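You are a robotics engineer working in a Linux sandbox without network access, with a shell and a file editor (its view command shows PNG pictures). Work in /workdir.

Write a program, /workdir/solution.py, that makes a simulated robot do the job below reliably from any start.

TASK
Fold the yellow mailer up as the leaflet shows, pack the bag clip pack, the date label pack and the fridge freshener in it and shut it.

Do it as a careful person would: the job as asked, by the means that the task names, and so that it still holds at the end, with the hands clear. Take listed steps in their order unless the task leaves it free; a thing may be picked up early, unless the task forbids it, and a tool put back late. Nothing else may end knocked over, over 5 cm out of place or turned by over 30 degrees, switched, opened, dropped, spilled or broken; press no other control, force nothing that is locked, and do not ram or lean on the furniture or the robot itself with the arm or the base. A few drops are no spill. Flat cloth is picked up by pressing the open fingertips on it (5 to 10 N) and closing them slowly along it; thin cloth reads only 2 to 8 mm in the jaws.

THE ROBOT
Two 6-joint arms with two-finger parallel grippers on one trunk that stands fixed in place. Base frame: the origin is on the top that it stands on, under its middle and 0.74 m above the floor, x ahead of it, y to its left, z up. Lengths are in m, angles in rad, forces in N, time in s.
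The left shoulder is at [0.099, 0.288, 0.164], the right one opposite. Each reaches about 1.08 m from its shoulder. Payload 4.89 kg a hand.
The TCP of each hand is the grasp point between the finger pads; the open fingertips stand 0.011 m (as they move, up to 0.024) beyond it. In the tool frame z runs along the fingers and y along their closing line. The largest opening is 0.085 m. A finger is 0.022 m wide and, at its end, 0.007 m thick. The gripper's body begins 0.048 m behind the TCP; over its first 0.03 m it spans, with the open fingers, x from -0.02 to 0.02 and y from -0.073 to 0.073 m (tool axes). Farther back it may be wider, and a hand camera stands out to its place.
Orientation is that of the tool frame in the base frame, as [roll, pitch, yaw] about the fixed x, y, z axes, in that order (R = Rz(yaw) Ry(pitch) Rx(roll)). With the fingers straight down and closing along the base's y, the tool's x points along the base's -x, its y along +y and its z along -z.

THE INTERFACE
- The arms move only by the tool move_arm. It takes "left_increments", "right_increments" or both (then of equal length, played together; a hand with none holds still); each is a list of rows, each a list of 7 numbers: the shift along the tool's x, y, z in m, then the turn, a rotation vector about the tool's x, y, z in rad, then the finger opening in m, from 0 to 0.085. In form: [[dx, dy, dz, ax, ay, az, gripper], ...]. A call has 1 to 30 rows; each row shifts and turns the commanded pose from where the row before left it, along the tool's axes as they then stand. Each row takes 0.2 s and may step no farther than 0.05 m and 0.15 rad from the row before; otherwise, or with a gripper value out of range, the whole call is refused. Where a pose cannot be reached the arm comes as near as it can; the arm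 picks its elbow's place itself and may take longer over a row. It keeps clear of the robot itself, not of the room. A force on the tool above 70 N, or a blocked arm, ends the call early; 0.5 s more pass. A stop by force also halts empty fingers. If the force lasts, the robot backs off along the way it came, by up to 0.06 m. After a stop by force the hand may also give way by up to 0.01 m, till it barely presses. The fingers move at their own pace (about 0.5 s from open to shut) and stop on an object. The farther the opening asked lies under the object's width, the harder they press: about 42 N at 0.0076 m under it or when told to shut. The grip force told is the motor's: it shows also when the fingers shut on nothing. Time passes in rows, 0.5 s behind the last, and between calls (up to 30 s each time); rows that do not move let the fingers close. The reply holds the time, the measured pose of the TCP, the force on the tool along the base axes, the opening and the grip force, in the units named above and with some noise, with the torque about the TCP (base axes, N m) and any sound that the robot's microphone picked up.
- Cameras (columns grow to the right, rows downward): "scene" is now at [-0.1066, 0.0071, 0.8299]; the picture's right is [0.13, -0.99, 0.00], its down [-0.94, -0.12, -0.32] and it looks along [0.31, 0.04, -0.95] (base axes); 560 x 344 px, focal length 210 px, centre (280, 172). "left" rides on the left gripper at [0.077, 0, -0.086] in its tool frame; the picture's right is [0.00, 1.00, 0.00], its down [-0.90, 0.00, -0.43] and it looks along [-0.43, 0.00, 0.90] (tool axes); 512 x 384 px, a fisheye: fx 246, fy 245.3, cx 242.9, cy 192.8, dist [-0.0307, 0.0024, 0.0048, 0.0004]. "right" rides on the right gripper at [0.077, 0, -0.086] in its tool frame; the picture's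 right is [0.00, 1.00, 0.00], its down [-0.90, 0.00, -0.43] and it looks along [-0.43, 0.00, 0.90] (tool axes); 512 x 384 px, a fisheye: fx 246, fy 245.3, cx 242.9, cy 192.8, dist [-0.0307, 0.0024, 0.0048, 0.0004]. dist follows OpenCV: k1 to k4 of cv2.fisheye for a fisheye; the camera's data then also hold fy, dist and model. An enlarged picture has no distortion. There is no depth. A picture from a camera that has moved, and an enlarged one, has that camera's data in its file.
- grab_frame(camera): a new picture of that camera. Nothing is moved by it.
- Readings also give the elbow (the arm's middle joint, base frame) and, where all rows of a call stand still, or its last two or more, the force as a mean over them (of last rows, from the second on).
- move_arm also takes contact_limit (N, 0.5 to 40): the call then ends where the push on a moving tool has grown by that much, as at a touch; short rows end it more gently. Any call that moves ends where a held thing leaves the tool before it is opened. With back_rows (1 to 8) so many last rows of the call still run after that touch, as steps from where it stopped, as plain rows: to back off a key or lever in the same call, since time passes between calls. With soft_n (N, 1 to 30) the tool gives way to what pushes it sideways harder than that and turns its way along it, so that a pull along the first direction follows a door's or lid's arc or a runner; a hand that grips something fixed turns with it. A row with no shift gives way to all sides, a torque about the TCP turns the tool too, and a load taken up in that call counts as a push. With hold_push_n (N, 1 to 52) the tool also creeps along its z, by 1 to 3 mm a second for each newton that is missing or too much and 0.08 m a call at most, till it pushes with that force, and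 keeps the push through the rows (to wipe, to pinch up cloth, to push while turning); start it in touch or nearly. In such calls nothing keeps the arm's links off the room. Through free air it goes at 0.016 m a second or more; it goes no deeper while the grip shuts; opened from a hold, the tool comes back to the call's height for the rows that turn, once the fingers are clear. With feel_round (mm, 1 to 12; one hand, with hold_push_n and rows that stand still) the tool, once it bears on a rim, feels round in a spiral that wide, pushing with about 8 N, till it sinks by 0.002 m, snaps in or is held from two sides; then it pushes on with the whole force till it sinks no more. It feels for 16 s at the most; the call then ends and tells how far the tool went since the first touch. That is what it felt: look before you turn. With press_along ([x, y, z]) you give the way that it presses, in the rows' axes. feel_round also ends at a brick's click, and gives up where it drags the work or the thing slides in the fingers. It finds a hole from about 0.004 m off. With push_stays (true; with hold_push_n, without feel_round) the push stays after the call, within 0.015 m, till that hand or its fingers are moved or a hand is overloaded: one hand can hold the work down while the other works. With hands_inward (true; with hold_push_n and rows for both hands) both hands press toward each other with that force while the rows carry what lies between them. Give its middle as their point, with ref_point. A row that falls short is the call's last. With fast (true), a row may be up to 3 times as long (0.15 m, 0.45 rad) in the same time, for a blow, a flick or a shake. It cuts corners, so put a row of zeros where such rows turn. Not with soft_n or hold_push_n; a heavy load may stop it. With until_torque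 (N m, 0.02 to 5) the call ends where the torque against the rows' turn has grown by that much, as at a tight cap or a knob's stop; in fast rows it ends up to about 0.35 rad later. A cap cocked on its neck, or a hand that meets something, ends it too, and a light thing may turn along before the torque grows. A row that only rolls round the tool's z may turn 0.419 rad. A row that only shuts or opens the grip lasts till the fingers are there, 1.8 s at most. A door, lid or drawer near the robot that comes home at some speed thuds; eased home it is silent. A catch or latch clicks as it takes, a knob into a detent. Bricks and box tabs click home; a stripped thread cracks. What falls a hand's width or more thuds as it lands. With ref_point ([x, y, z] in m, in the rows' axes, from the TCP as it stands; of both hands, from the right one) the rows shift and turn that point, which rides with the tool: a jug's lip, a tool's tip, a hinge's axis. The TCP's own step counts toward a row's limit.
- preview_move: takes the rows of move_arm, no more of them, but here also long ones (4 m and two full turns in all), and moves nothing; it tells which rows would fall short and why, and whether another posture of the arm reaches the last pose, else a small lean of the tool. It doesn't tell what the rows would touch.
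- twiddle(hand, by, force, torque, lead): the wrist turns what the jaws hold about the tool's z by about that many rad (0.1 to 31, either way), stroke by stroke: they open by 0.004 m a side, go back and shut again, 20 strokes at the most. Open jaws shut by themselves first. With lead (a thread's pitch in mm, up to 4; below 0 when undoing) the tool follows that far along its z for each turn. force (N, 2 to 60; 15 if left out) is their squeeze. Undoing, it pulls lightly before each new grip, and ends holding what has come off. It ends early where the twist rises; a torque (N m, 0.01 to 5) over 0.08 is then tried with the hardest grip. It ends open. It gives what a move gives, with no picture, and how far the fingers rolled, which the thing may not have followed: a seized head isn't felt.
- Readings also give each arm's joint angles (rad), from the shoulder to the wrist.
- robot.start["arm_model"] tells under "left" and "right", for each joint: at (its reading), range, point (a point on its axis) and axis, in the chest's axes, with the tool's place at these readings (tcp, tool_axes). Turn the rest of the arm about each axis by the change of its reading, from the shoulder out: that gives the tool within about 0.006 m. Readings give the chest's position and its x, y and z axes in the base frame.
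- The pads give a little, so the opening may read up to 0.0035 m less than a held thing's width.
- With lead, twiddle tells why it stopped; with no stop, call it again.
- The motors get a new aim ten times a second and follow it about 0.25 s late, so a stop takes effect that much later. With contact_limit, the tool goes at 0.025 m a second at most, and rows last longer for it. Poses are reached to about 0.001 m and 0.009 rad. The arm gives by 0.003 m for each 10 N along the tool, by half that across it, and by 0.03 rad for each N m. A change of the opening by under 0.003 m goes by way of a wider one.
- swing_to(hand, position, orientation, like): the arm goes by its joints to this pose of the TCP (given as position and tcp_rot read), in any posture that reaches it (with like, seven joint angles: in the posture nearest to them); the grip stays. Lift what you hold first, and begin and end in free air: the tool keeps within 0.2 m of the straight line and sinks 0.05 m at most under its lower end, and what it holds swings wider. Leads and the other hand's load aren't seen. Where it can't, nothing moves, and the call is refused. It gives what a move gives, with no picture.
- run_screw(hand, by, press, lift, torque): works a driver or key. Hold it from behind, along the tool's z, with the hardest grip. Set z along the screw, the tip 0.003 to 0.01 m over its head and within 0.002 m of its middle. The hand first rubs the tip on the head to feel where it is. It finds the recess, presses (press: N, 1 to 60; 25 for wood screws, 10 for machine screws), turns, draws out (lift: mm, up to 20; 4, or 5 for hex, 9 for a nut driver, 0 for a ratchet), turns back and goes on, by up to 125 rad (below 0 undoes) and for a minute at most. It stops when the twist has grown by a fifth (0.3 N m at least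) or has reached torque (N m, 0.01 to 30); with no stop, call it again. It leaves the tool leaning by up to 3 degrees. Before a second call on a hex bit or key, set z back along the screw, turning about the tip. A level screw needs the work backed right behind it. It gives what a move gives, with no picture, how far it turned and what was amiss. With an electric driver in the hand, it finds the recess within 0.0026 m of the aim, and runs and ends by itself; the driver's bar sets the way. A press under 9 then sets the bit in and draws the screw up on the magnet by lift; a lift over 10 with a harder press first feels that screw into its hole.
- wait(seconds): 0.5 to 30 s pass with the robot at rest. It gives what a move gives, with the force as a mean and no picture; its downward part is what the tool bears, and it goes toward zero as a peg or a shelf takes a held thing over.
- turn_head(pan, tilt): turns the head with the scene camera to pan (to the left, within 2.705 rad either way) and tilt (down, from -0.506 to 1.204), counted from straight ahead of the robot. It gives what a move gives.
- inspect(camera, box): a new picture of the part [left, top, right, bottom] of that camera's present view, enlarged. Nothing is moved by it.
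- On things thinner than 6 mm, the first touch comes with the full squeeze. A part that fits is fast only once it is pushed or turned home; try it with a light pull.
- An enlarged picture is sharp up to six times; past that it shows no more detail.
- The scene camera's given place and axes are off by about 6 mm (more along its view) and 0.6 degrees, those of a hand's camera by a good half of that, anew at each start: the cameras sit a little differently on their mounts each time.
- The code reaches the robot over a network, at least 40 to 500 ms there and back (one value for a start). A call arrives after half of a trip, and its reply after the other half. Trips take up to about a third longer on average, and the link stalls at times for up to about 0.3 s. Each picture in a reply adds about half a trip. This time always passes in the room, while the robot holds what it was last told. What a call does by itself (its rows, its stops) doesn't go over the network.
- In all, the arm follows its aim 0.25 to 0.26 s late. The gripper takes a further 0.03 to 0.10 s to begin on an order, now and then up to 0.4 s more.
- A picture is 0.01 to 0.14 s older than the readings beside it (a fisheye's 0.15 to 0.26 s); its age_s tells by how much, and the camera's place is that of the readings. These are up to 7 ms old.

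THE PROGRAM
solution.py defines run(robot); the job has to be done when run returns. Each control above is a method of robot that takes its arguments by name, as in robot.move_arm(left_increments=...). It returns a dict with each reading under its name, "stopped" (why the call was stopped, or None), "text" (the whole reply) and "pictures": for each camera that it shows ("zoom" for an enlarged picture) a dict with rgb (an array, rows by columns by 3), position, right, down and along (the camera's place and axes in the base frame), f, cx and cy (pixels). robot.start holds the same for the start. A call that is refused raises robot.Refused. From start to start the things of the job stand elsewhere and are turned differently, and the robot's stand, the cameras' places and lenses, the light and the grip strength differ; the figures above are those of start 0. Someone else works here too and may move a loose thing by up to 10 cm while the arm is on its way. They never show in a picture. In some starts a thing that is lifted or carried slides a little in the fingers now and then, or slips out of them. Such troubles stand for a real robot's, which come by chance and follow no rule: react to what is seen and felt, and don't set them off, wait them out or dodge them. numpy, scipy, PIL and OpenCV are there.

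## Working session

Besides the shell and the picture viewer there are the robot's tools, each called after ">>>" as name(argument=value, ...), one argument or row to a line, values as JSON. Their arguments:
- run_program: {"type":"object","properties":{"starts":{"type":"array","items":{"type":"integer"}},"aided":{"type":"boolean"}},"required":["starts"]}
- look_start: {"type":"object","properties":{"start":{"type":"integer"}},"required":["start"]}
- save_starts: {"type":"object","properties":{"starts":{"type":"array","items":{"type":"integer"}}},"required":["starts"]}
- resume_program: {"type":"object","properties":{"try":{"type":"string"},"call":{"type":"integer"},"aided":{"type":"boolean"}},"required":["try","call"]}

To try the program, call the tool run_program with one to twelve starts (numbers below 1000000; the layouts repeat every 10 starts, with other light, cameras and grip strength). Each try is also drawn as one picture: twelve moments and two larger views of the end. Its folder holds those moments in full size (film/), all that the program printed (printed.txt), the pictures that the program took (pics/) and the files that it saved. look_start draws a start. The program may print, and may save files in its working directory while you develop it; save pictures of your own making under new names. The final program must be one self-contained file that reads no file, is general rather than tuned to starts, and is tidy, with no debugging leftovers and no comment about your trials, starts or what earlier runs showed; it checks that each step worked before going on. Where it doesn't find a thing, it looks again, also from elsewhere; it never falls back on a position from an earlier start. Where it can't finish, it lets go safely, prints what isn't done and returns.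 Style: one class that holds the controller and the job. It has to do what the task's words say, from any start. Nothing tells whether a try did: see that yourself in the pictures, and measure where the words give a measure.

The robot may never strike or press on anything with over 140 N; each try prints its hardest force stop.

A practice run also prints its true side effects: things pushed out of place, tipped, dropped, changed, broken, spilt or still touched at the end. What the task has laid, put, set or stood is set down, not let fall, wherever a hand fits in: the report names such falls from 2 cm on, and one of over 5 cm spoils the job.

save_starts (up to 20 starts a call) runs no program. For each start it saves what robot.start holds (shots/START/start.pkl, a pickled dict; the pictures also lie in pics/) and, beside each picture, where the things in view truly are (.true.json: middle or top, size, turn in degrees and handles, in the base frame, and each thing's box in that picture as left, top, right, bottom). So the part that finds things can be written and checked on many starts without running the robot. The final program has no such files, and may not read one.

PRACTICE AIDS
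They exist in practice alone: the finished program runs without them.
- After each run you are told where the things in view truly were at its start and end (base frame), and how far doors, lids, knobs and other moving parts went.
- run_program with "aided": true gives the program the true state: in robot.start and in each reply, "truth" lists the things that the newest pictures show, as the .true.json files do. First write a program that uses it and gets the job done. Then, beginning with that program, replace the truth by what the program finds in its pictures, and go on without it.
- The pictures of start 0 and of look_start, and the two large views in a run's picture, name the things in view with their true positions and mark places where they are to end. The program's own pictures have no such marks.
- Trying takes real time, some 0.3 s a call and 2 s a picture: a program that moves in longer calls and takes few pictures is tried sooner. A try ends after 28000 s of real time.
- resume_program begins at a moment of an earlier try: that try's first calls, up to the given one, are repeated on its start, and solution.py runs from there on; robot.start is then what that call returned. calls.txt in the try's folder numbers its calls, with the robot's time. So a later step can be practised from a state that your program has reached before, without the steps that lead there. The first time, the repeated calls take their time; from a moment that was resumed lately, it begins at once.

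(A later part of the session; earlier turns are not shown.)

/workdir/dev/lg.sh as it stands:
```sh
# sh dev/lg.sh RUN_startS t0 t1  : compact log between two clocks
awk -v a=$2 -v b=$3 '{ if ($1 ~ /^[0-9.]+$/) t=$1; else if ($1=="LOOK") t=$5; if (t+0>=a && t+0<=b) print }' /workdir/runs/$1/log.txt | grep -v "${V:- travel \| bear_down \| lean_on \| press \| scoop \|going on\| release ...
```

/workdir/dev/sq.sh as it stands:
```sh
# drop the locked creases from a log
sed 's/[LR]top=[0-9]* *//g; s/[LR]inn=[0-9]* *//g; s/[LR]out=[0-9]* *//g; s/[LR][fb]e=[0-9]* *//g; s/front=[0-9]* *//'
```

```bash
cd /workdir && cat src/30_fold.py && cat src/40_sides.py
```

```text
    # ---- Holding the mailer down ----

    def on_top(self, point, tool, opening=0.0):
        """The tips resting on a level face, round this point of the mailer."""
        rise = PAD[0] * abs(tool[2, 0]) + (PAD[1] + opening / 2) * abs(tool[2, 1])
        return self.at(point + rise * UP + (opening > 0) * tips_short(opening) * tool[:, 2], tool, opening)

    def press(self, hand, pose, newtons=26):
        """From just above it, press the tips on a spot."""
        tip, tool, opening = pose
        depth = min(newtons, 26) / STIFFNESS
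        self.go(hand, *[(tip + height * UP, tool, opening) for height in (0.012, 0.004, 0.0, -0.5 * depth, -depth)])
        self.bear_down(hand, newtons)

    def bear_down(self, hand, newtons):
        for _ in range(4):
            missing = newtons - self.force(hand)[2]
            if missing < 0.15 * newtons:
                return
            self.go(hand, self.shifted(hand, -UP * min(0.005, 1.1 * missing / STIFFNESS)))
        if self.force(hand)[2] < 0.5 * newtons:
            raise Failed(f"the {self.real(hand)} hand finds nothing to press on")

    def release(self, hand, rise=0.03):
        """Lift the tips off; open ones have been spread by the push and so are told to open a little."""
        opening = self.opening[hand] and min(0.085, self.reply[hand + "_gripper_width"] + 0.005)
        tip, tool = self.measured(hand)
        self.move({hand: [(tip + 0.002 * UP, tool, opening)]})
        self.go(hand, self.shifted(hand, rise * UP))

    def best_path(self, hand, options, other):
        """Of several ways to do a step, given in the mailer's axes, the one with the most room."""
        paths = [[self.at(*pose) for pose in path] for path in options]
        return max(paths, key=lambda path: self.room_for(hand, path[::3] + path[-1:], self.arm(OTHER[hand], other)))

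    def hold_and_approach(self, holder, hold, start, newtons=26):
        """Hold the mailer with one hand, with the other one ready to begin."""
        if self.force(holder)[2] > 10 and np.linalg.norm((self.measured(holder)[0] - hold[0])[:2]) < 0.012:
            self.travel(OTHER[holder], start)
            return self.bear_down(holder, newtons)
        for hand in HANDS:
            if self.force(hand)[2] > 5:
                self.release(hand)
        self.approach({holder: (hold[0] + 0.03 * UP, *hold[1:]), OTHER[holder]: start})
        self.confirm()
        self.press(holder, hold, newtons)

    def follow(self, hand, path, **options):
        self.go(hand, *[self.at(*pose) for pose in path], **options)

    def draw_back(self):
        """Let go of the card and take the hands up, the one last that holds it down."""
        for hand in sorted(HANDS, key=lambda hand: self.force(hand)[2] > 5):
            if self.carried == hand:
                self.put_back(hand)
            if self.opening[hand] < 0.02 and self.reply[hand + "_gripper_width"] > 0.0015:
                self.move({hand: [self.shifted(hand, 0, 0.045)]})
            if self.force(hand)[2] > 5:
                self.release(hand)
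            if self.aim[hand][0][2] < 0.16:
                rise = max(0.04, 0.13 - self.aim[hand][0][2])
                pose = self.backed(self.shifted(hand, 0), rise)
                if joints_for(hand, *pose[:2]) is None or self.wall_gap(self.arm(hand, pose)) < 0.01:
                    pose = self.shifted(hand, rise * UP)
                self.move({hand: [pose]}, step=0.015)

    def lean_on(self, hand, out, newtons, most):
        """Creep inward till the fingers push with this force; an edge has to be met within most."""
        tip, tool = self.aim[hand]
        for _ in range(4):
            self.go(hand, *[self.shifted(hand, 0)] * 9, hold_push_n=newtons, press_along=tool.T @ -out)
            if (tip - self.aim[hand][0]) @ out > most:
                break
            if self.force(hand) @ out > newtons - 2.5:
                return
        raise Failed("the fingers missed the edge of the card")

    def scoop(self, hand, hold, hinge, out, length, top, cameras):
        """Take a flat panel's edge up by the friction of a pad, so that it stays a little off the table."""
        frame = turn(UP, self.place[2])
        angles, outward = np.linspace(0.06 / length, top, int(top * length / 0.9) + 2), frame @ out
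        ways = [[pad_on_edge(hinge, out, angle, length, leaning(out, 6, camera)) for angle in angles] for camera in cameras]
        tip, tool, opening = self.best_path(hand, ways, hold)[0]
        self.hold_and_approach(OTHER[hand], hold, (tip + 0.005 * outward + 0.035 * UP, tool, opening), 32)
        self.go(hand, *[(tip + 0.005 * outward + height * UP, tool, opening) for height in (0.012, 0.004, 0.001, -0.001)])
        for _ in range(4):
            if not 1.5 < self.force(hand)[2] < 5 and self.measured(hand)[0][2] > tip[2] - 0.005:
                self.go(hand, self.shifted(hand, UP * (self.force(hand)[2] - 3.5) / 2500))
        self.lean_on(hand, outward, 12, 0.016)
        off = self.aim[hand][0] - tip
        for low, high in zip(angles, angles[1:]):
            shares = np.linspace(0, 1, 11)[1:] ** 1.5 if low == angles[0] else np.array([0.12, 0.3, 0.55, 0.8, 1.0])
            poses = [self.at(*pad_on_edge(hinge, out, angle, length, frame.T @ tool)) for angle in low + shares * (high - low)]
            self.go(hand, *[(at + off, tool, opening) for at, _, _ in poses])
            if self.force(hand) @ outward < 1.8:
                break
            radial = np.cos(np.radians(high)) * outward + np.sin(np.radians(high)) * UP
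            off = off + 0.00015 * (self.force(hand) @ radial - 11) * outward
        self.go(hand, self.shifted(hand, 0.008 * outward), self.shifted(hand, 0.025 * outward + 0.02 * UP))

    def free_edge(self, panel, point, hinge, out):
        """Angle and distance from a crease to the underside of a free edge, as the card now stands."""
        rotation, shift = panel_frames((0, 0, 0), self.creases)[panel]
        chord = rotation @ point + shift - hinge - CARD / 2 * UP
        return np.degrees(np.arctan2(chord[2], chord @ out)), np.hypot(chord[2], chord @ out)

    def edge_height(self, panel, point):
        return outer_face(self.creases, panel, *point[:2])[0][2]

    def under_edge(self, hinge, out, angle, length, tool):
        """How far the tips can reach past an edge and still clear the table."""
        room = on_edge(hinge, out, angle, length, tool)[2] - PAD[0] * abs(tool[2, 0]) - 0.002
        if room < 0.003:
            raise Failed("the card lies too flat for a finger to get under it")
        return min(0.022, room / -tool[2, 2])

    # ---- Front and back walls ----

    def work_line(self):
        """Where across the blank the left hand fits in between the mast and its own base."""
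        return max(0.026, self.place[1] - 0.123)

    def hold_floor(self):
        return self.on_top(np.array([self.work_line() + 0.004, 0.034, CARD]), leaning(unit(X + Y), 25, unit(X + Y)))

    def scoop_end(self, end):
        """Lift the edge of the front wall (end -1) or of the tuck flap (end 1) off the table."""
        length, top = (WALL, 48) if end < 0 else (FLAP_END - LID, 39)
        self.loose = ("front",) if end < 0 else ("lid", "flap")
        self.scoop("left", self.hold_floor(), np.array([self.work_line(), -HALF_Y if end < 0 else LID, 0]), end * Y, length, top, (X, -X))
        self.creases.update({"front": 20} if end < 0 else {"lid": 8})
        self.locate()

    def hold_side(self):
        return self.on_top(np.array([0.205, 0, CARD]), leaning(X, 12, X), 0.062)

    def overhangs(self):
        return self.at(FLAP_END * Y, np.eye(3))[0][0] > self.table[1] + 0.04

    def raise_back(self):
        """Swing back wall, lid and flap up by the flap's edge, without sliding on it, so that the lid stays straight."""
        hinge, outward = np.array([0.055, HALF_Y, 0]), turn(UP, self.place[2]) @ Y
        start, length = self.free_edge("flap", FLAP_END * Y, hinge, Y)
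        behind = self.walls[1] - self.at(FLAP_END * Y, np.eye(3))[0][0]
        leans = [np.interp(behind, (0.07, 0.13), ends) for ends in ((-3, 8), (22, 31), (35, 35))]

        def tool(angle):
            return leaning(Y, 40 if self.overhangs() else np.interp(angle, (28, 66, 90), leans), -Y)

        overlap = 0.025 if self.overhangs() else self.under_edge(hinge, Y, start, length, tool(start))
        first = self.at(on_edge(hinge, Y, start, length, tool(start), overlap), tool(start))
        self.hold_and_approach("right", self.hold_side(), self.backed((first[0] + 0.01 * outward, *first[1:]), 0.05))
        self.loose = ("back", "lid", "flap")
        self.go("left", *[self.backed((first[0] + 0.01 * outward, *first[1:]), back) for back in (0.008, 0)])
        if self.overhangs():
            self.go("left", first)
        else:
            self.lean_on("left", outward, 5, 0.03)
        off = self.aim["left"][0] - first[0]
        poses = [self.at(on_edge(hinge, Y, angle, length + np.interp(angle - start, (0, 8, 40), (0, -0.0015, 0.002)), tool(angle), overlap), tool(angle))
                 for angle in start + (58 - start) * np.linspace(0, 1, 26)[1:] ** 1.3]
        self.go("left", *[(tip + off, *rest) for tip, *rest in poses])
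        self.check("rising", "left")
        radius = length - overlap + 0.003
        self.follow("left", [(on_panel(hinge, Y, angle, radius + 0.00006 * (angle - 60), tool(angle)), tool(angle)) for angle in range(64, 137, 6)])
        self.check("up", "left")
        self.follow("left", [(on_panel(hinge, Y, angle, radius, tool(angle)), tool(angle)) for angle in range(124, 75, -12)] +
                    [(on_panel(hinge, Y, 74, length + 0.035, tool(76)), tool(76))])
        self.creases["back"] = 62
        self.locate()
        self.expect(self.creases["back"] > 40, "the back wall has not come up")

    def fold_back(self):
        hinge, start = np.array([0.08, HALF_Y, 0]), self.creases["back"]
        angles = [start - 10, *np.linspace(start, 124, 8), *np.linspace(128, OVERFOLD["back"], 9), OVERFOLD["back"]]
        tools = [leaning(Y, np.interp(angle, (70, 140), (46, 30)), Y) for angle in angles]
        poses = [self.at(on_wall(hinge, Y, angle, tool), tool) for angle, tool in zip(angles, tools)]
        self.hold_and_approach("right", self.hold_side(), self.backed(poses[0], 0.05), 34)
        self.loose = ("back", "lid", "flap")
        self.go("left", *poses, step=0.02)
        self.check("over", "left")
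        self.go("left", *poses[-4::-2], poses[0], self.backed(poses[0], 0.05), step=0.025)
        self.creases.update({"back": 76, ("back ear", 1): -6, ("back ear", -1): -6})
        self.locate()
        self.expect(self.creases["back"] > 62, "the back wall does not stay up")

    def fold_front(self):
        hinge, tool = np.array([self.work_line(), -HALF_Y, 0]), leaning(-Y, 28, -Y)
        start = self.creases["front"]
        overlap = min(0.014, self.under_edge(hinge, -Y, start, WALL, tool))
        first = on_edge(hinge, -Y, start, WALL, tool, overlap) - 0.012 * Y
        self.hold_and_approach("right", self.hold_floor(), self.at(first + 0.04 * UP, tool), 30)
        self.loose = ("front",)
        self.creases.update({"front": 82, ("front ear", 1): -19, ("front ear", -1): -19})
        rising = [(on_edge(hinge, -Y, angle, WALL - 0.002, tool, overlap), tool) for angle in np.arange(start, 60, 8)]
        angles = (*range(65, 125, 10), *np.linspace(126, OVERFOLD["front"], 11), OVERFOLD["front"])
        over = [(on_wall(hinge, -Y, angle, tool), tool) for angle in angles]
        self.follow("left", [(first, tool)] + rising + over, step=0.012)
        self.check("over", "left")
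        self.follow("left", over[-4::-2] + over[:1] + [(over[0][0] + 0.06 * UP, tool)], step=0.02)
        self.locate()
        self.expect(self.creases["front"] > 70, "the front wall does not stay up")

    def front_wall(self):
        self.bring_to(FOR_WALLS)
        if self.creases["front"] < 14:
            self.scoop_end(-1)
        if self.creases["front"] < 78:
            self.fold_front()

    def back_wall(self):
        self.bring_to(FOR_WALLS)
        if self.creases["back"] < 40:
            if not self.overhangs() and self.edge_height("flap", FLAP_END * Y) < 0.012:
                self.scoop_end(1)
            self.raise_back()
        self.fold_back()

    # ---- Moving the box by one of its walls ----

    def box_room(self, hand, grip, route):
        """The room that an arm has while it leads the box along a route with this grip."""
        here, rooms = self.place, []
        for self.place in route:
            pose = self.at(*grip)
            room = self.room_for(hand, [pose], self.arm(OTHER[hand], self.rest_poses(OTHER[hand])[0]))
            if room > -1:
                room = min(room, point_gap(tuple(part[:9] for part in self.arm(hand, pose)), self.obstacles()))
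            rooms.append(room)
        self.place = here
        return min(rooms)

    def squeeze(self, hand, thickness):
        """Shut the fingers, all in one go so that they press with their whole force, on a wall this thick."""
        self.go(hand, self.shifted(hand, 0, 0.0))
        if not -0.0022 < self.reply[hand + "_gripper_width"] - thickness < 0.002:
            raise Failed("the fingers missed the wall")

    def pinch_front(self, hand, grip, look=False):
        """Take the front wall between the fingers from above, which stands it upright."""
        tip, tool, _ = self.at(grip[0] - 0.012 * Y, grip[1])
        self.travel(hand, (tip + 0.055 * UP, tool, 0.05))
        if look:
            self.confirm()
        self.go(hand, *[(tip + height * UP, tool, 0.05) for height in (0.04, 0.025, 0.01, 0)], self.at(*grip, 0.035))
        self.squeeze(hand, CARD)
        self.creases["front"] = 82

    def lead(self, hand, grip, goal):
        """Slide the box, held by a wall, to another place."""
        poses = []
        for self.place in route_between(self.place, goal):
            poses.append(self.at(*grip[:2]))
        self.go(hand, *poses, poses[-1])

    def unpinch(self, hand):
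        self.go(hand, self.shifted(hand, 0, 0.035))
        self.go(hand, self.shifted(hand, 0.065 * UP), step=0.025)

    def shift_box(self, goal):
        route = route_between(self.place, goal)
        grips = [(hand, (np.array([x, -HALF_Y, 0.045]), axes(-UP, camera)))
                 for hand in HANDS for x in (0.05, -0.05) for camera in (X, -X)]
        hand, grip = max(grips, key=lambda each: self.box_room(*each, route[[0, len(route) // 2, -1]]))
        self.draw_back()
        self.make_way(hand)
        self.pinch_front(hand, grip, look=True)
        self.lead(hand, grip, goal)
        self.unpinch(hand)

    def bring_to(self, goal, slack=0.012):
        """Get the mailer to a place, by whatever part of it can be held by now."""
        self.place[2] = goal[2] + (self.place[2] - goal[2] + 180) % 360 - 180
        if np.abs((self.place - goal) / (slack, slack, 400 * slack)).max() < 1:
            return
        if self.creases["front"] > 55:
            self.shift_box(goal)
        else:
            self.draw_back()
            return self.slide_blank()
        self.locate()

    # ---- Ears and side walls ----

    def side_hold(self, side):
        """For the first side the other hand presses the floor down; for the second, the first side."""
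        return self.on_top(np.array([-0.055, 0, CARD]), leaning(-Y, 4, -Y), 0.05) if side > 0 else self.hold_rim(1)

    def fold_ear(self, side, end):
        hand, wall = HANDS[side > 0], "back" if end > 0 else "front"
        path = [self.at(*pose) for pose in ear_path(side, end, self.creases[wall], 156)]
        self.hold_and_approach(OTHER[hand], self.side_hold(side), self.backed(path[0], 0.04))
        self.loose = (ear := (wall + " ear", side),)
        self.go(hand, *path, path[-1], step=0.014)
        self.check("ear", hand)
        self.go(hand, *path[-3:12:-2], path[12], self.backed(path[12], 0.09), step=0.02)
        self.creases[ear] = 80
        self.locate()
        self.expect(self.creases[ear] > 74, "an ear does not stay in")

    def scoop_side(self, side):
        self.loose = (("outer", side), ("inner", side))
        self.scoop(HANDS[side > 0], self.side_hold(side), np.array([side * 0.18, 0, 0]), side * X, SIDE_END - 0.18, 50, (-Y,))
        self.creases["inner", side] = 15
        self.locate()

    def raise_side(self, side):
        """Stand the inner wall up, pinch it, and lift the outer wall by it."""
        hand, out, hinge = HANDS[side > 0], side * X, np.array([side * 0.18, 0, 0])
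        start, length = self.free_edge(("inner", side), SIDE_END * out, hinge, out)
        tool, outward = leaning(out, 10, -Y), turn(UP, self.place[2]) @ out
        overlap = min(0.016, self.under_edge(hinge, out, start, length, tool))
        first = self.at(*pad_on_edge(hinge, out, start, length, tool, 0.06, overlap))
        self.hold_and_approach(OTHER[hand], self.side_hold(side), self.backed((first[0] + 0.008 * outward, *first[1:]), 0.04))
        self.loose = (("outer", side), ("inner", side))
        self.go(hand, *[self.backed((first[0] + 0.008 * outward, *first[1:]), back) for back in (0.008, 0)])
        self.lean_on(hand, outward, 5, 0.025)
        off = self.aim[hand][0] - first[0]
        poses = [self.at(*pad_on_edge(hinge, out, angle, length, tool, 0.06, np.interp(angle, (45, 80), (overlap, 0.03))))
                 for angle in start + (80 - start) * np.linspace(0, 1, 20)[1:] ** 1.3]

        def pinched(angle, lean, opening=0.0):
            a, tool = np.radians(angle), leaning(out, lean, -Y)
            crease = HALF_X * out + (WALL_TOP - HALF_X + 0.003) * (np.cos(a) * out + np.sin(a) * UP) + CARD / 2 * UP
            return self.at(crease - 0.043 * tool[:, 2], tool, opening)

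        self.go(hand, *[(tip + off, *rest) for tip, *rest in poses], pinched(0, 10, 0.04), pinched(0, 10, 0.03))
        self.check("standing", hand)
        self.squeeze(hand, CARD)
        self.go(hand, *[pinched(angle, np.interp(angle, (0, 75), (10, -12))) for angle in range(5, 76, 5)], step=0.012)
        self.check("up", hand)
        self.go(hand, pinched(60, 0), pinched(45, 10))
        self.go(hand, self.shifted(hand, 0, 0.06))
        self.go(hand, self.backed(self.shifted(hand, 0.015 * outward), 0.05))
        self.creases.update({("outer", side): 36, ("inner", side): 29})
        self.locate()
        self.expect(self.creases["outer", side] > 22, "a side wall has not come up")

    def roll_side(self, side):
        """Stand a side wall up and roll its inner wall over till it nearly meets the ears."""
        hand, start = HANDS[side > 0], self.creases["outer", side]
        path = [self.at(*pose) for pose in (reroll_path(side, start - 5) if self.creases["inner", side] > 48 else roll_path(side, start - 10))]
        self.hold_and_approach(OTHER[hand], self.side_hold(side), self.backed(path[0], 0.05))
        self.loose = (("outer", side), ("inner", side))
        self.go(hand, *path[:-5], step=0.012)
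        self.go(hand, *path[-5:], path[-1], step=0.006)
        self.check("rolled", hand)
        self.creases.update({("outer", side): 88, ("top", side): 16, ("inner", side): 108, ("front ear", side): 90, ("back ear", side): 90})

    def hold_back_wall(self, other=None):
        """From the left, pinch the back wall and its open ear, which stands the wall upright. other: where the right hand waits."""
        tip, tool = np.array([-0.091, HALF_Y, 0.028]), leaning(-X, 55, -X)
        wide = self.at(tip + 0.014 * Y, tool, 0.065)
        if other:
            self.approach({"left": self.backed(wide, 0.085), "right": other})
            self.confirm()
        else:
            self.travel("left", self.backed(wide, 0.085))
        self.go("left", wide, self.at(tip, tool, 0.04), step=0.02)
        self.squeeze("left", CARD)
        self.creases["back"] = 88

    @staticmethod
    def side_grip(side, lean, height):
        return np.array([side * 0.0995, 0, height]), turn(X, lean) @ axes(-UP, -Y)

    def lock_side(self, side):
        """Pinch the rolled wall flat, then slide down it till the palm presses its top and the tabs click home."""
        hand = HANDS[side > 0]
        tip, tool = self.side_grip(side, 18, 0.036)
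        self.go(hand, self.at(tip - side * 0.0135 * X + 0.006 * UP, tool, 0.042), self.at(tip - side * 0.0065 * X, tool, 0.036), step=0.006)
        clicks = self.clicks
        for lean in (18, 10, 24):
            self.go(hand, self.shifted(hand, 0, 0.0))
            self.go(hand, self.at(tip, tool))
            self.check("shut", hand)
            self.go(hand, self.at(tip, tool, 0.014))
            self.go(hand, self.at(*self.side_grip(side, lean, 0.016), 0.014), step=0.006)
            self.go(hand, self.shifted(hand, 0, DOUBLE_WALL - 0.001))
            for _ in range(9):
                if self.clicks >= clicks + 2 or self.force(hand)[2] > 42:
                    break
                self.go(hand, *[self.shifted(hand, -0.0035 * UP)] * 2)
            self.check("pressed", hand)
            self.go(hand, self.shifted(hand, 0.003 * UP), self.shifted(hand, 0.006 * UP, 0.016))
            self.go(hand, self.at(tip, tool, 0.016), step=0.008)
            if self.clicks >= clicks + 2:
                break
        self.go(hand, self.shifted(hand, 0, 0.045))
        self.go(hand, self.backed(self.shifted(hand, 0), 0.07), step=0.025)
        self.draw_back()
        self.creases.update({("outer", side): 90, ("top", side): 79, ("inner", side): 101, "front": 83, "back": 83})
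        self.loose = (("outer", side),)
        self.locate()
        if self.creases["outer", side] < 82:
            self.creases.update({("top", side): 42, ("inner", side): 72})
            raise Failed("the tabs of a side wall did not click home")
        self.creases["outer", side] = 90
        self.locked.append(side)

    def bend_lid_back(self):
        """With the back wall held, bend the lid back a little, out of the way of the hands."""
        self.bring_to(FOR_RIGHT, 0.02)
        hinge, tool = np.array([0.02, HALF_Y, WALL]), leaning(-Y, 30, -Y)
        start = min(52, 150 - self.creases["back"] - self.creases["lid"])
        path = [self.at(on_panel(hinge, -Y, angle, 0.085, tool), tool) for angle in np.linspace(start, 131, 8)]
        self.hold_back_wall(self.backed(path[0], 0.06))
        self.loose = ("lid", "flap")
        self.go("right", *path, path[-1], step=0.02)
        self.check("lid back", "right")
        self.go("right", *path[-2:1:-1])
        self.draw_back()
        self.creases.update(back=83, lid=-15)
        self.locate()
        self.expect(self.creases["back"] + self.creases["lid"] < 78, "the lid does not stay back")

    def side_wall(self, side):
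        """Ears in, outer wall up, inner wall rolled in till its tabs click."""
        self.bring_to(FOR_RIGHT if side > 0 else FOR_LEFT)
        for end, ear in ((1, "back ear"), (-1, "front ear")):
            if self.creases[ear, side] < 74:
                self.fold_ear(side, end)
        if self.creases["outer", side] < 22:
            if self.edge_height(("inner", side), SIDE_END * side * X) < 0.012:
                self.scoop_side(side)
            self.raise_side(side)
        self.roll_side(side)
        if side > 0:
            # The wall's top only clears the ears while front and back wall stand upright; later the first side sees to that.
            self.release("left", 0.1)
            self.pinch_front("left", (np.array([-0.04, -HALF_Y, 0.045]), axes(-UP, -X)))
            self.unpinch("left")
            self.hold_back_wall()
        self.lock_side(side)
```

```bash
cd /workdir && cat runs/070*/log.txt | sh dev/sq.sh | cut -c1-170; for s in 20 23; do echo == $s; grep -A14 "lower_lid" runs/066_start$s/log.txt | sh dev/sq.sh | cut -c1-190 | head -14; done
```

```text
resumed 919.4 919.4
  LOOK 1 locate clock 919.4 pics 3 cpu 1 share 0.74 err [0.5 1.  0.1] Rtop-4 Rfe-6 Ltop-3
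  TRUTH locate M[ 1. -0.  2.]/-91.0/t0 flap=52 Rwin=87 back=83 lid=-14 Lwin=89 
929.9 travel l [  0 131 213] e [-0.4  0.3 -0.1] F [-1  0  0] w43.9 H[ 0 -2 25] 
935.9 main l [ -1  -1 156] e [-0.7 -3.1  2.2] F [ 0 -1  3] w44.7 H[ 1 -1 25] 
937.4 main l [  0 -11 136] e [-0.4 -2.7  1.5] F [-1 -2  2] w44.7 H[ 1 -1 25] 
  TRUTH rise 46 M[1. 1. 2.]/-91.0/t0 Rwin=89 flap=100 lid=38 Lwin=89 back=89 
939.4 main l [  0 -14 127] e [-0.4 -2.1  2. ] F [-1 -3  4] w44.7 H[ 2 -2 25] 
  TRUTH rise 40 M[1. 1. 2.]/-91.0/t0 Rwin=89 flap=105 lid=44 Lwin=89 back=89 
941.5 main l [ -1 -17 116] e [-0.9 -2.9  1.4] F [ 0 -4  3] w44.7 H[ 2 -1 25] 
  TRUTH rise 34 M[1. 1. 2.]/-91.0/t0 Rwin=89 flap=110 lid=49 Lwin=89 back=89 
943.6 main l [ -1 -23 106] e [-0.9 -1.3  2.1] F [ 0 -1  3] w45.6/4N H[ 1 -2 24] 
  TRUTH rise 28 M[1. 1. 2.]/-91.0/t0 Rwin=89 flap=106 lid=57 Lwin=89 back=89 
946.4 bear_down r [103 -10  71] e [-0.   0.1  6.3] F [ 2  0 18] w52.4/5N H[ 0 -1  2] 
947.2 bear_down r [103 -10  71] e [0.1 0.6 7.9] F [ 1 -2 24] w53.1/7N H[-1 -2  2] 
   (going on)
948.1 main l [  0 -29 100] e [-0.1  0.9  2.1] F [-2  2  2] w44.6/2N H[ 1 -3 25] 
948.1 main l [  0 -29 100] e [-0.1  0.9  2.1] F [-2  2  2] w44.6/2N H[ 1 -3 25] 
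  TRUTH rise 22 M[1. 1. 2.]/-91.0/t0 Rwin=90 flap=104 lid=63 Lwin=89 back=90 
950.1 main l [  0 -35  97] e [-0.1  0.2  1.4] F [0 0 4] w44.5 H[ 0 -3 24] 
  TRUTH rise 16 M[1. 1. 2.]/-91.0/t0 Rwin=89 flap=102 lid=70 Lwin=89 back=91 
952.2 main l [  0 -37  91] e [-0.1  0.   0.8] F [-1  0  3] w43.9 H[ 0 -3 24] 
  TRUTH rise 10 M[1. 1. 2.]/-91.0/t0 Rwin=89 lid=77 flap=99 Lwin=89 back=91 
954.3 main l [  0 -38  84] e [-0.  -0.1  0.7] F [ 0 -1  3] w43.9 H[ 0 -2 25] 
  TRUTH rise 4 M[1. 1. 2.]/-91.0/t0 lid=84 Rwin=89 flap=94 Lwin=89 back=91 
956.1 main l [  0 -38  79] e [-0.1  0.5  0.4] F [-1  0  1] w43.9 H[ 1 -3 24] 
  TRUTH rise -2 M[1. 1. 2.]/-91.0/t0 lid=90 Rwin=89 flap=90 back=91 Lwin=89 
== 20
1379.1 lower_lid l [  0 -39  78] e [-0.2 -0.3 -0.6] F [-1  0  1] w43.6 H[ 3  0 19] 
  TRUTH closing M[ 0. -1.  2.]/-90.0/t0 lid=93 Rwin=91 flap=86 back=88 Lwin=89
1380.8 lower_lid l [ -1 -38  76] e [-0.3  0.9  1.7] F [-1  1  5] w44.1 H[ 2  1 18] 
1385.8 lower_lid l [ -1 -38 175] e [-0.8  0.9  0.5] F [0 0 0] w44.1 H[ 2  0 19] 
1387.3 release r [104 -15  72] e [ 0.5 -1.  -1. ] F [0 0 0] w56.6  
1388.7 release r [104 -16 173] e [ 0.1 -0.6  1.5] F [0 0 0] w56.7  
  LOOK 71 locate clock 1388.7 pics 3 cpu 2 share 0.64 lid~0.5 err [0.9 0.7 0.1] Rtop-6 lid-7 Rinn-7 Lwin-5
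  TRUTH locate M[ 1. -1.  2.]/-90.0/t0 lid=94 Rwin=91 flap=85 Lwin=89 back=88 
1396.2 travel l [-397  124  382] e [ 2.  -0.6  1.8] F [0 1 0] w43.7  
1400.8 travel r [401 124 379] e [-0.1  1.1 -0.7] F [ 0 -1  0] w56.7  
END 1400.8
== 23
1066.5 lower_lid l [ -1 -38  81] e [-0.7 -0.1  2.1] F [ 1 -1  2] w44.0 H[ 2  0 17] 
  TRUTH closing M[ 2. -1.  2.]/-91.0/t0 lid=89 Rwin=90 flap=91 back=90
1067.9 lower_lid l [ -1 -38  77] e [-0.7 -0.1  1.8] F [ 0 -1  2] w44.0 H[ 1  0 16] 
1073.1 lower_lid l [ -1 -36 176] e [-1.4  1.7  1.3] F [ 0 -1  0] w44.0 H[ 1 -1 16] 
1074.0 release r [103 -16  74] e [-1.1 -0.2  0.1] F [ 1 -1  0] w56.5  
1075.3 release r [105 -16 173] e [ 2.  -0.  -0.6] F [0 0 1] w56.5  
  LOOK 56 locate clock 1075.3 pics 3 cpu 2 share 0.65 lid~0.5 err [ 0.4  1.5 -0.1] Rtop+4 lid-8 Rfe-6 Lwin-7
  TRUTH locate M[ 1. -0.  2.]/-91.0/t0 lid=92 Rwin=90 flap=87 Lwin=89 back=90
1082.3 travel l [-399  121  380] e [ 1.   0.4 -0.1] F [0 0 0] w44.0  
1086.4 travel r [398 137 379] e [-2.2  1.9 -1.1] F [0 1 0] w56.5  
END 1086.4
```

```bash
cd /workdir && V="XXX" W=190 sh dev/lg.sh 069_start28 915 965 | sh dev/sq.sh; ls runs/069_start28 runs/069_start28/film; sed -n '528,545p' runs/069_start28/calls.txt | cut -c1-200; grep -n "" runs/069_start28/calls.txt | head -3
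```

```text
916.5 fold_flap l [0 107 197] e [-0.2 -0.7 2.1] F [0 3 7] w3.3/26N H[1 -3 25] 
918.4 fold_flap l [0 106 198] e [-0.2 -1.9 2.6] F [0 0 0] w50.0 H[1 -2 26] 
919.4 fold_flap l [0 82 249] e [-0.1 2.2 -2.9] F [-1 0 0] w50.0 H[1 -2 25] 
LK25 locate 919.4 pics 3 share 0.73 flap~0.6 err [0.7 1.2 0.1] Rtop-4 Ltop-3
 M[1 -1 2.]/-91.0/t0 flap=52 Rwin=87 back=83 lid=-14 Lwin=89 
929.3 travel l [0 131 213] e [-0.4 0.6 -0.6] F [0 1 0] w43.8 H[1 -2 25] 
941.4 lower_lid l [-1 -42 81] e [-0.9 -3.3 1.9] F [-2 -4 4] w51.2/7N H[2 0 20] 
 TRUTH closing M[-2 -6 2.]/-88.0/t0 flap=103 Rwin=89 lid=62 Lwin=89 back=91
942.5 lower_lid l [-1 -42 77] e [-0.9 -4 1.8] F [-5 -4 5] w51.6/6N H[1 -1 20] 
945.0 bear_down r [104 -11 69] e [0.3 0.3 5.1] F [2 -1 16] w52.7/5N H[0 -1 3] 
945.8 bear_down r [104 -11 69] e [0.3 0.6 6.1] F [3 -3 19] w53.1/6N H[0 0 4] 
 (going on)
949.9 lower_lid l [1 -38 175] e [0.7 -0.2 -0.3] F [0 -1 0] w44.8 H[2 -3 18] 
949.9 lower_lid l [1 -38 175] e [0.7 -0.2 -0.3] F [0 -1 0] w44.8 H[2 -3 18] 
951.2 release r [104 -11 70] e [-0.1 -0.2 -0.9] F [1 0 0] w58.4 
952.4 release r [105 -11 172] e [1.6 0 2.1] F [0 1 0] w58.4 
957.6 travel l [-43 41 170] e [-0.2 -1.3 -0.3] F [-1 0 0] w70.8 
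962.4 travel l [0 61 169] e [0.1 1.3 -0.9] F [0 1 0] w70.8 
runs/069_start28:
calls.txt
film
film.png
log.txt
looks
pics
printed.txt
solution.py
state.pkl

runs/069_start28/film:
00_0s.png
01_51s.png
02_90s.png
03_135s.png
04_201s.png
05_260s.png
06_370s.png
07_461s.png
08_606s.png
09_829s.png
10_918s.png
11_1060s.png
528 919.4 s move_arm
529 919.5 s inspect
530 919.8 s grab_frame
531 920.1 s grab_frame
532 927.6 s move_arm
533 929.3 s move_arm
534 935.9 s move_arm
535 941.4 s move_arm
536 941.6 s grab_frame
537 942.5 s move_arm
538 944.1 s move_arm
539 945.0 s move_arm
540 945.8 s move_arm
541 949.9 s move_arm
542 951.2 s move_arm
543 952.4 s move_arm
544 952.6 s inspect
545 952.9 s grab_frame
1:1 1.1 s turn_head
2:2 2.6 s move_arm
3:3 2.7 s grab_frame
```

```bash
cd /workdir && ls runs/069_start28/pics | sed -n '1,400p' | tail -40 | tr '\n' ' '; ls runs/070*/ runs/070*/pics | tr '\n' ' '
```

```text
604_left.json 604_left.png 605_zoom.json 605_zoom.png 606_left.json 606_left.png 607_right.json 607_right.png 608_zoom.json 608_zoom.png 609_left.json 609_left.png 610_right.json 610_right.png 613_zoom.json 613_zoom.png 614_left.json 614_left.png 615_right.json 615_right.png 621_left.json 621_left.png 626_zoom.json 626_zoom.png 627_left.json 627_left.png 628_right.json 628_right.png 630_left.json 630_left.png 632_left.json 632_left.png 635_left.json 635_left.png 637_right.json 637_right.png 639_right.json 639_right.png 641_right.json 641_right.png runs/070_start28/: calls.txt film film.png log.txt looks pics printed.txt solution.py state.pkl steps.png  runs/070_start28/pics: 581_scene.json 581_scene.png 582_zoom.json 582_zoom.png 583_left.json 583_left.png 584_right.json 584_right.png 589_left.json 589_left.png 590_right.json 590_right.png 591_scene.json 591_scene.png 592_right.json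 592_right.png 594_left.json 594_left.png 595_right.json 595_right.png 596_scene.json 596_scene.png 597_right.json 597_right.png 599_left.json 599_left.png 600_right.json 600_right.png 601_scene.json 601_scene.png 602_right.json 602_right.png 604_left.json 604_left.png 605_right.json 605_right.png 606_scene.json 606_scene.png 607_right.json 607_right.png 612_left.json 612_left.png 613_right.json 613_right.png 614_scene.json 614_scene.png 615_right.json 615_right.png 617_left.json 617_left.png 618_right.json 618_right.png 619_scene.json 619_scene.png 620_right.json 620_right.png 622_left.json 622_left.png 623_right.json 623_right.png 624_scene.json 624_scene.png 625_right.json 625_right.png 627_left.json 627_left.png 628_right.json 628_right.png 629_scene.json 629_scene.png 630_right.json 630_right.png 632_left.json 632_left.png 633_right.json 633_right.png 634_scene.json 634_scene.png 635_right.json 635_right.png 
```

```bash
cd /workdir && ls runs/069_start28/pics | grep png | grep "^5[345]" | tr '\n' ' '; python3 -c "
import cv2,numpy as np,glob
d='runs/069_start28/pics/'
f=[glob.glob(d+'%d_*.png'%n)[0] for n in (536,544,545,546)]
ims=[cv2.resize(cv2.imread(x),(640,480)) for x in f]
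cv2.imwrite('pics/a.png',np.vstack([np.hstack(ims[:2]),np.hstack(ims[2:])]))"
```

```text
530_zoom.png 531_left.png 532_right.png 538_zoom.png 539_left.png 540_right.png 543_zoom.png 544_left.png 545_right.png 549_right.png 551_zoom.png 552_left.png 553_right.png 559_zoom.png Traceback (most recent call last):
  File "<string>", line 4, in <module>
    f=[glob.glob(d+'%d_*.png'%n)[0] for n in (536,544,545,546)]
       ~~~~~~~~~~~~~~~~~~~~~~~~~^^^
IndexError: list index out of range
```

View /workdir/pics/a.png

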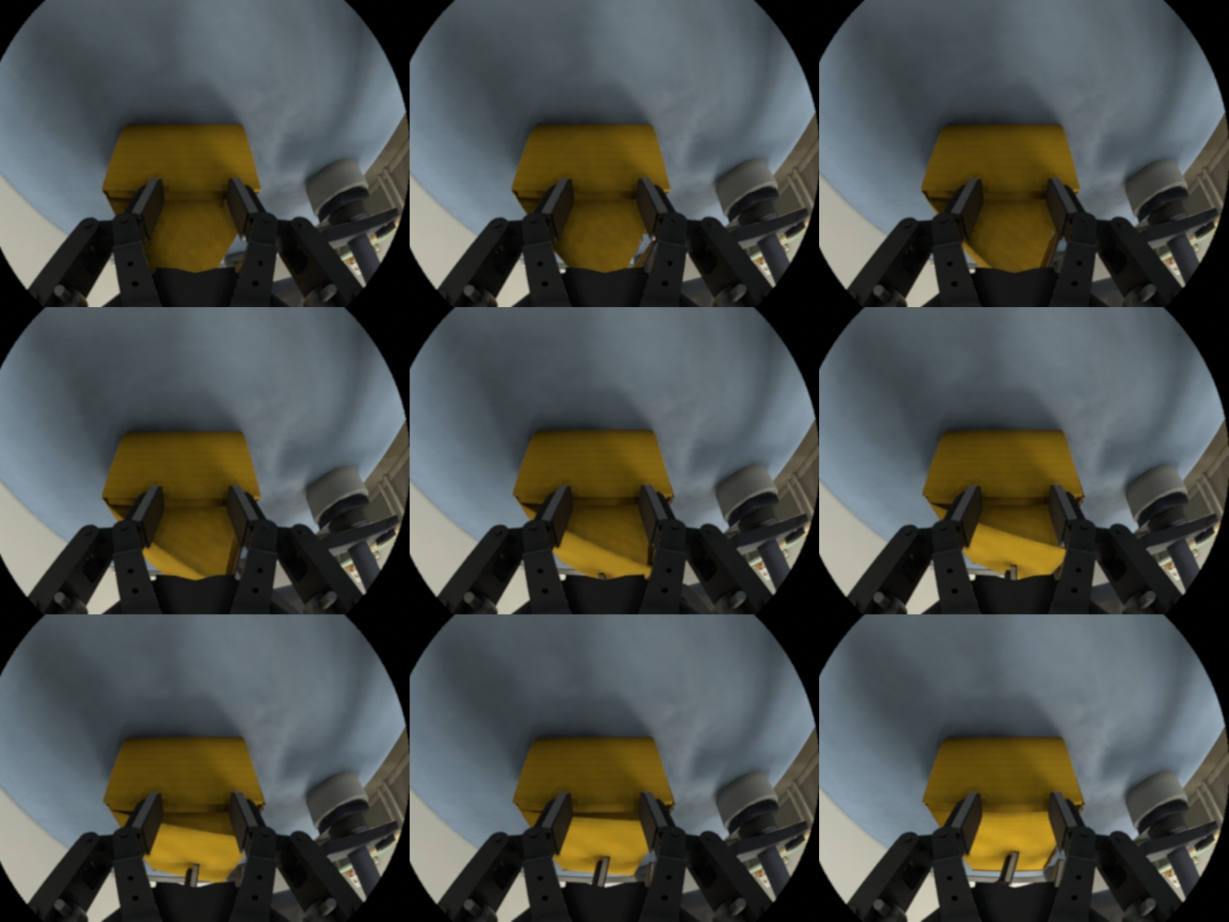

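```bash
cd /workdir && python3 -c "
import cv2,numpy as np,glob
d='runs/069_start28/pics/'
f=[glob.glob(d+'%d_*.png'%n)[0] for n in (549,551,552,553)]
ims=[cv2.resize(cv2.imread(x),(640,480)) for x in f]
cv2.imwrite('pics/a.png',np.vstack([np.hstack(ims[:2]),np.hstack(ims[2:])]))"; ls runs/069_start28/pics | grep png | sed -n '1,200p' | tr '\n' ' ' | cut -c1-900
```

```text
326_scene.png 329_zoom.png 330_left.png 331_right.png 335_right.png 340_zoom.png 341_left.png 342_right.png 347_zoom.png 348_left.png 349_right.png 355_zoom.png 356_left.png 357_right.png 360_zoom.png 361_left.png 362_right.png 368_left.png 370_zoom.png 371_left.png 372_right.png 376_left.png 378_zoom.png 379_left.png 380_right.png 383_left.png 394_zoom.png 395_left.png 396_right.png 402_left.png 405_left.png 409_zoom.png 410_left.png 411_right.png 415_left.png 419_left.png 434_left.png 443_zoom.png 444_left.png 445_right.png 450_zoom.png 451_left.png 452_right.png 459_zoom.png 460_left.png 461_right.png 463_left.png 469_zoom.png 470_left.png 471_right.png 479_right.png 485_right.png 488_left.png 497_zoom.png 498_left.png 499_right.png 501_zoom.png 502_left.png 503_right.png 510_left.png 517_zoom.png 518_left.png 519_right.png 525_zoom.png 526_left.png 527_right.png 530_zoom.png 531_left
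```

View /workdir/pics/a.png

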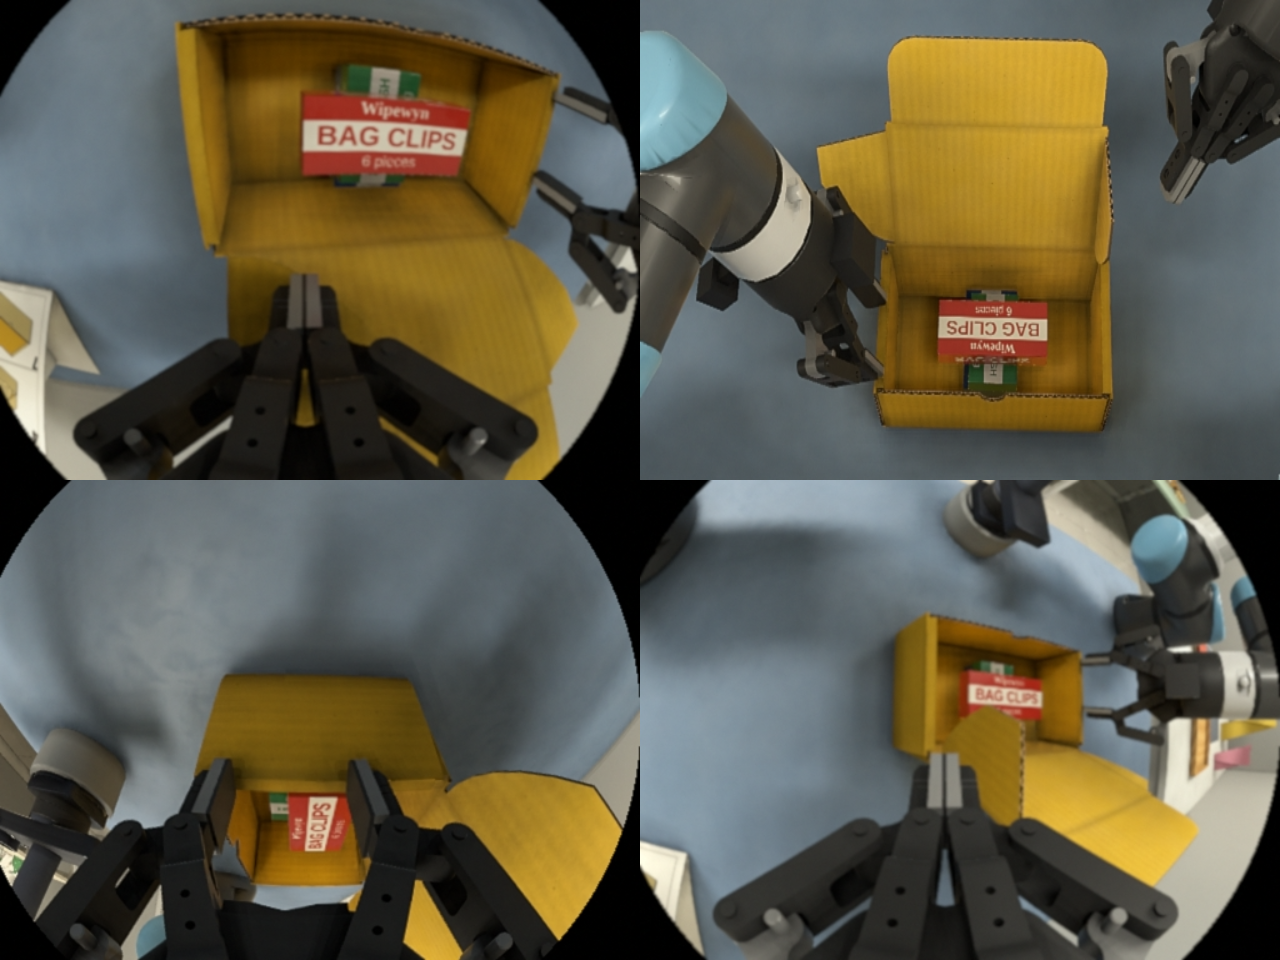

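```bash
cd /workdir && ls runs/069_start28/pics | grep png | grep "^5[6-9]\|^60" | tr '\n' ' '; grep -n "grab_frame\|inspect" runs/069_start28/calls.txt | awk -F: '$1>520 && $1<560 {print $2}' | tr '\n' ';'
```

```text
560_left.png 561_right.png 565_left.png 567_zoom.png 568_left.png 569_right.png 574_left.png 579_zoom.png 580_left.png 581_right.png 586_left.png 594_zoom.png 595_left.png 596_right.png 598_left.png 600_left.png 604_left.png 605_zoom.png 606_left.png 607_right.png 608_zoom.png 609_left.png 525 914.4 s grab_frame;529 919.5 s inspect;530 919.8 s grab_frame;531 920.1 s grab_frame;536 941.6 s grab_frame;544 952.6 s inspect;545 952.9 s grab_frame;546 953.2 s grab_frame;548 957.7 s grab_frame;550 962.5 s grab_frame;553 972.9 s grab_frame;554 975.9 s inspect;555 976.2 s grab_frame;556 976.5 s grab_frame;557 977.1 s inspect;558 977.4 s grab_frame;559 977.8 s grab_frame;
```

```bash
cd /workdir && python3 -c "
import cv2,numpy as np,glob
d='runs/069_start28/pics/'
f=[glob.glob(d+'%d_*.png'%n)[0] for n in (586,594,595,596)]
ims=[cv2.resize(cv2.imread(x),(640,480)) for x in f]
cv2.imwrite('pics/a.png',np.vstack([np.hstack(ims[:2]),np.hstack(ims[2:])]))"
```

```text
(no output)
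```

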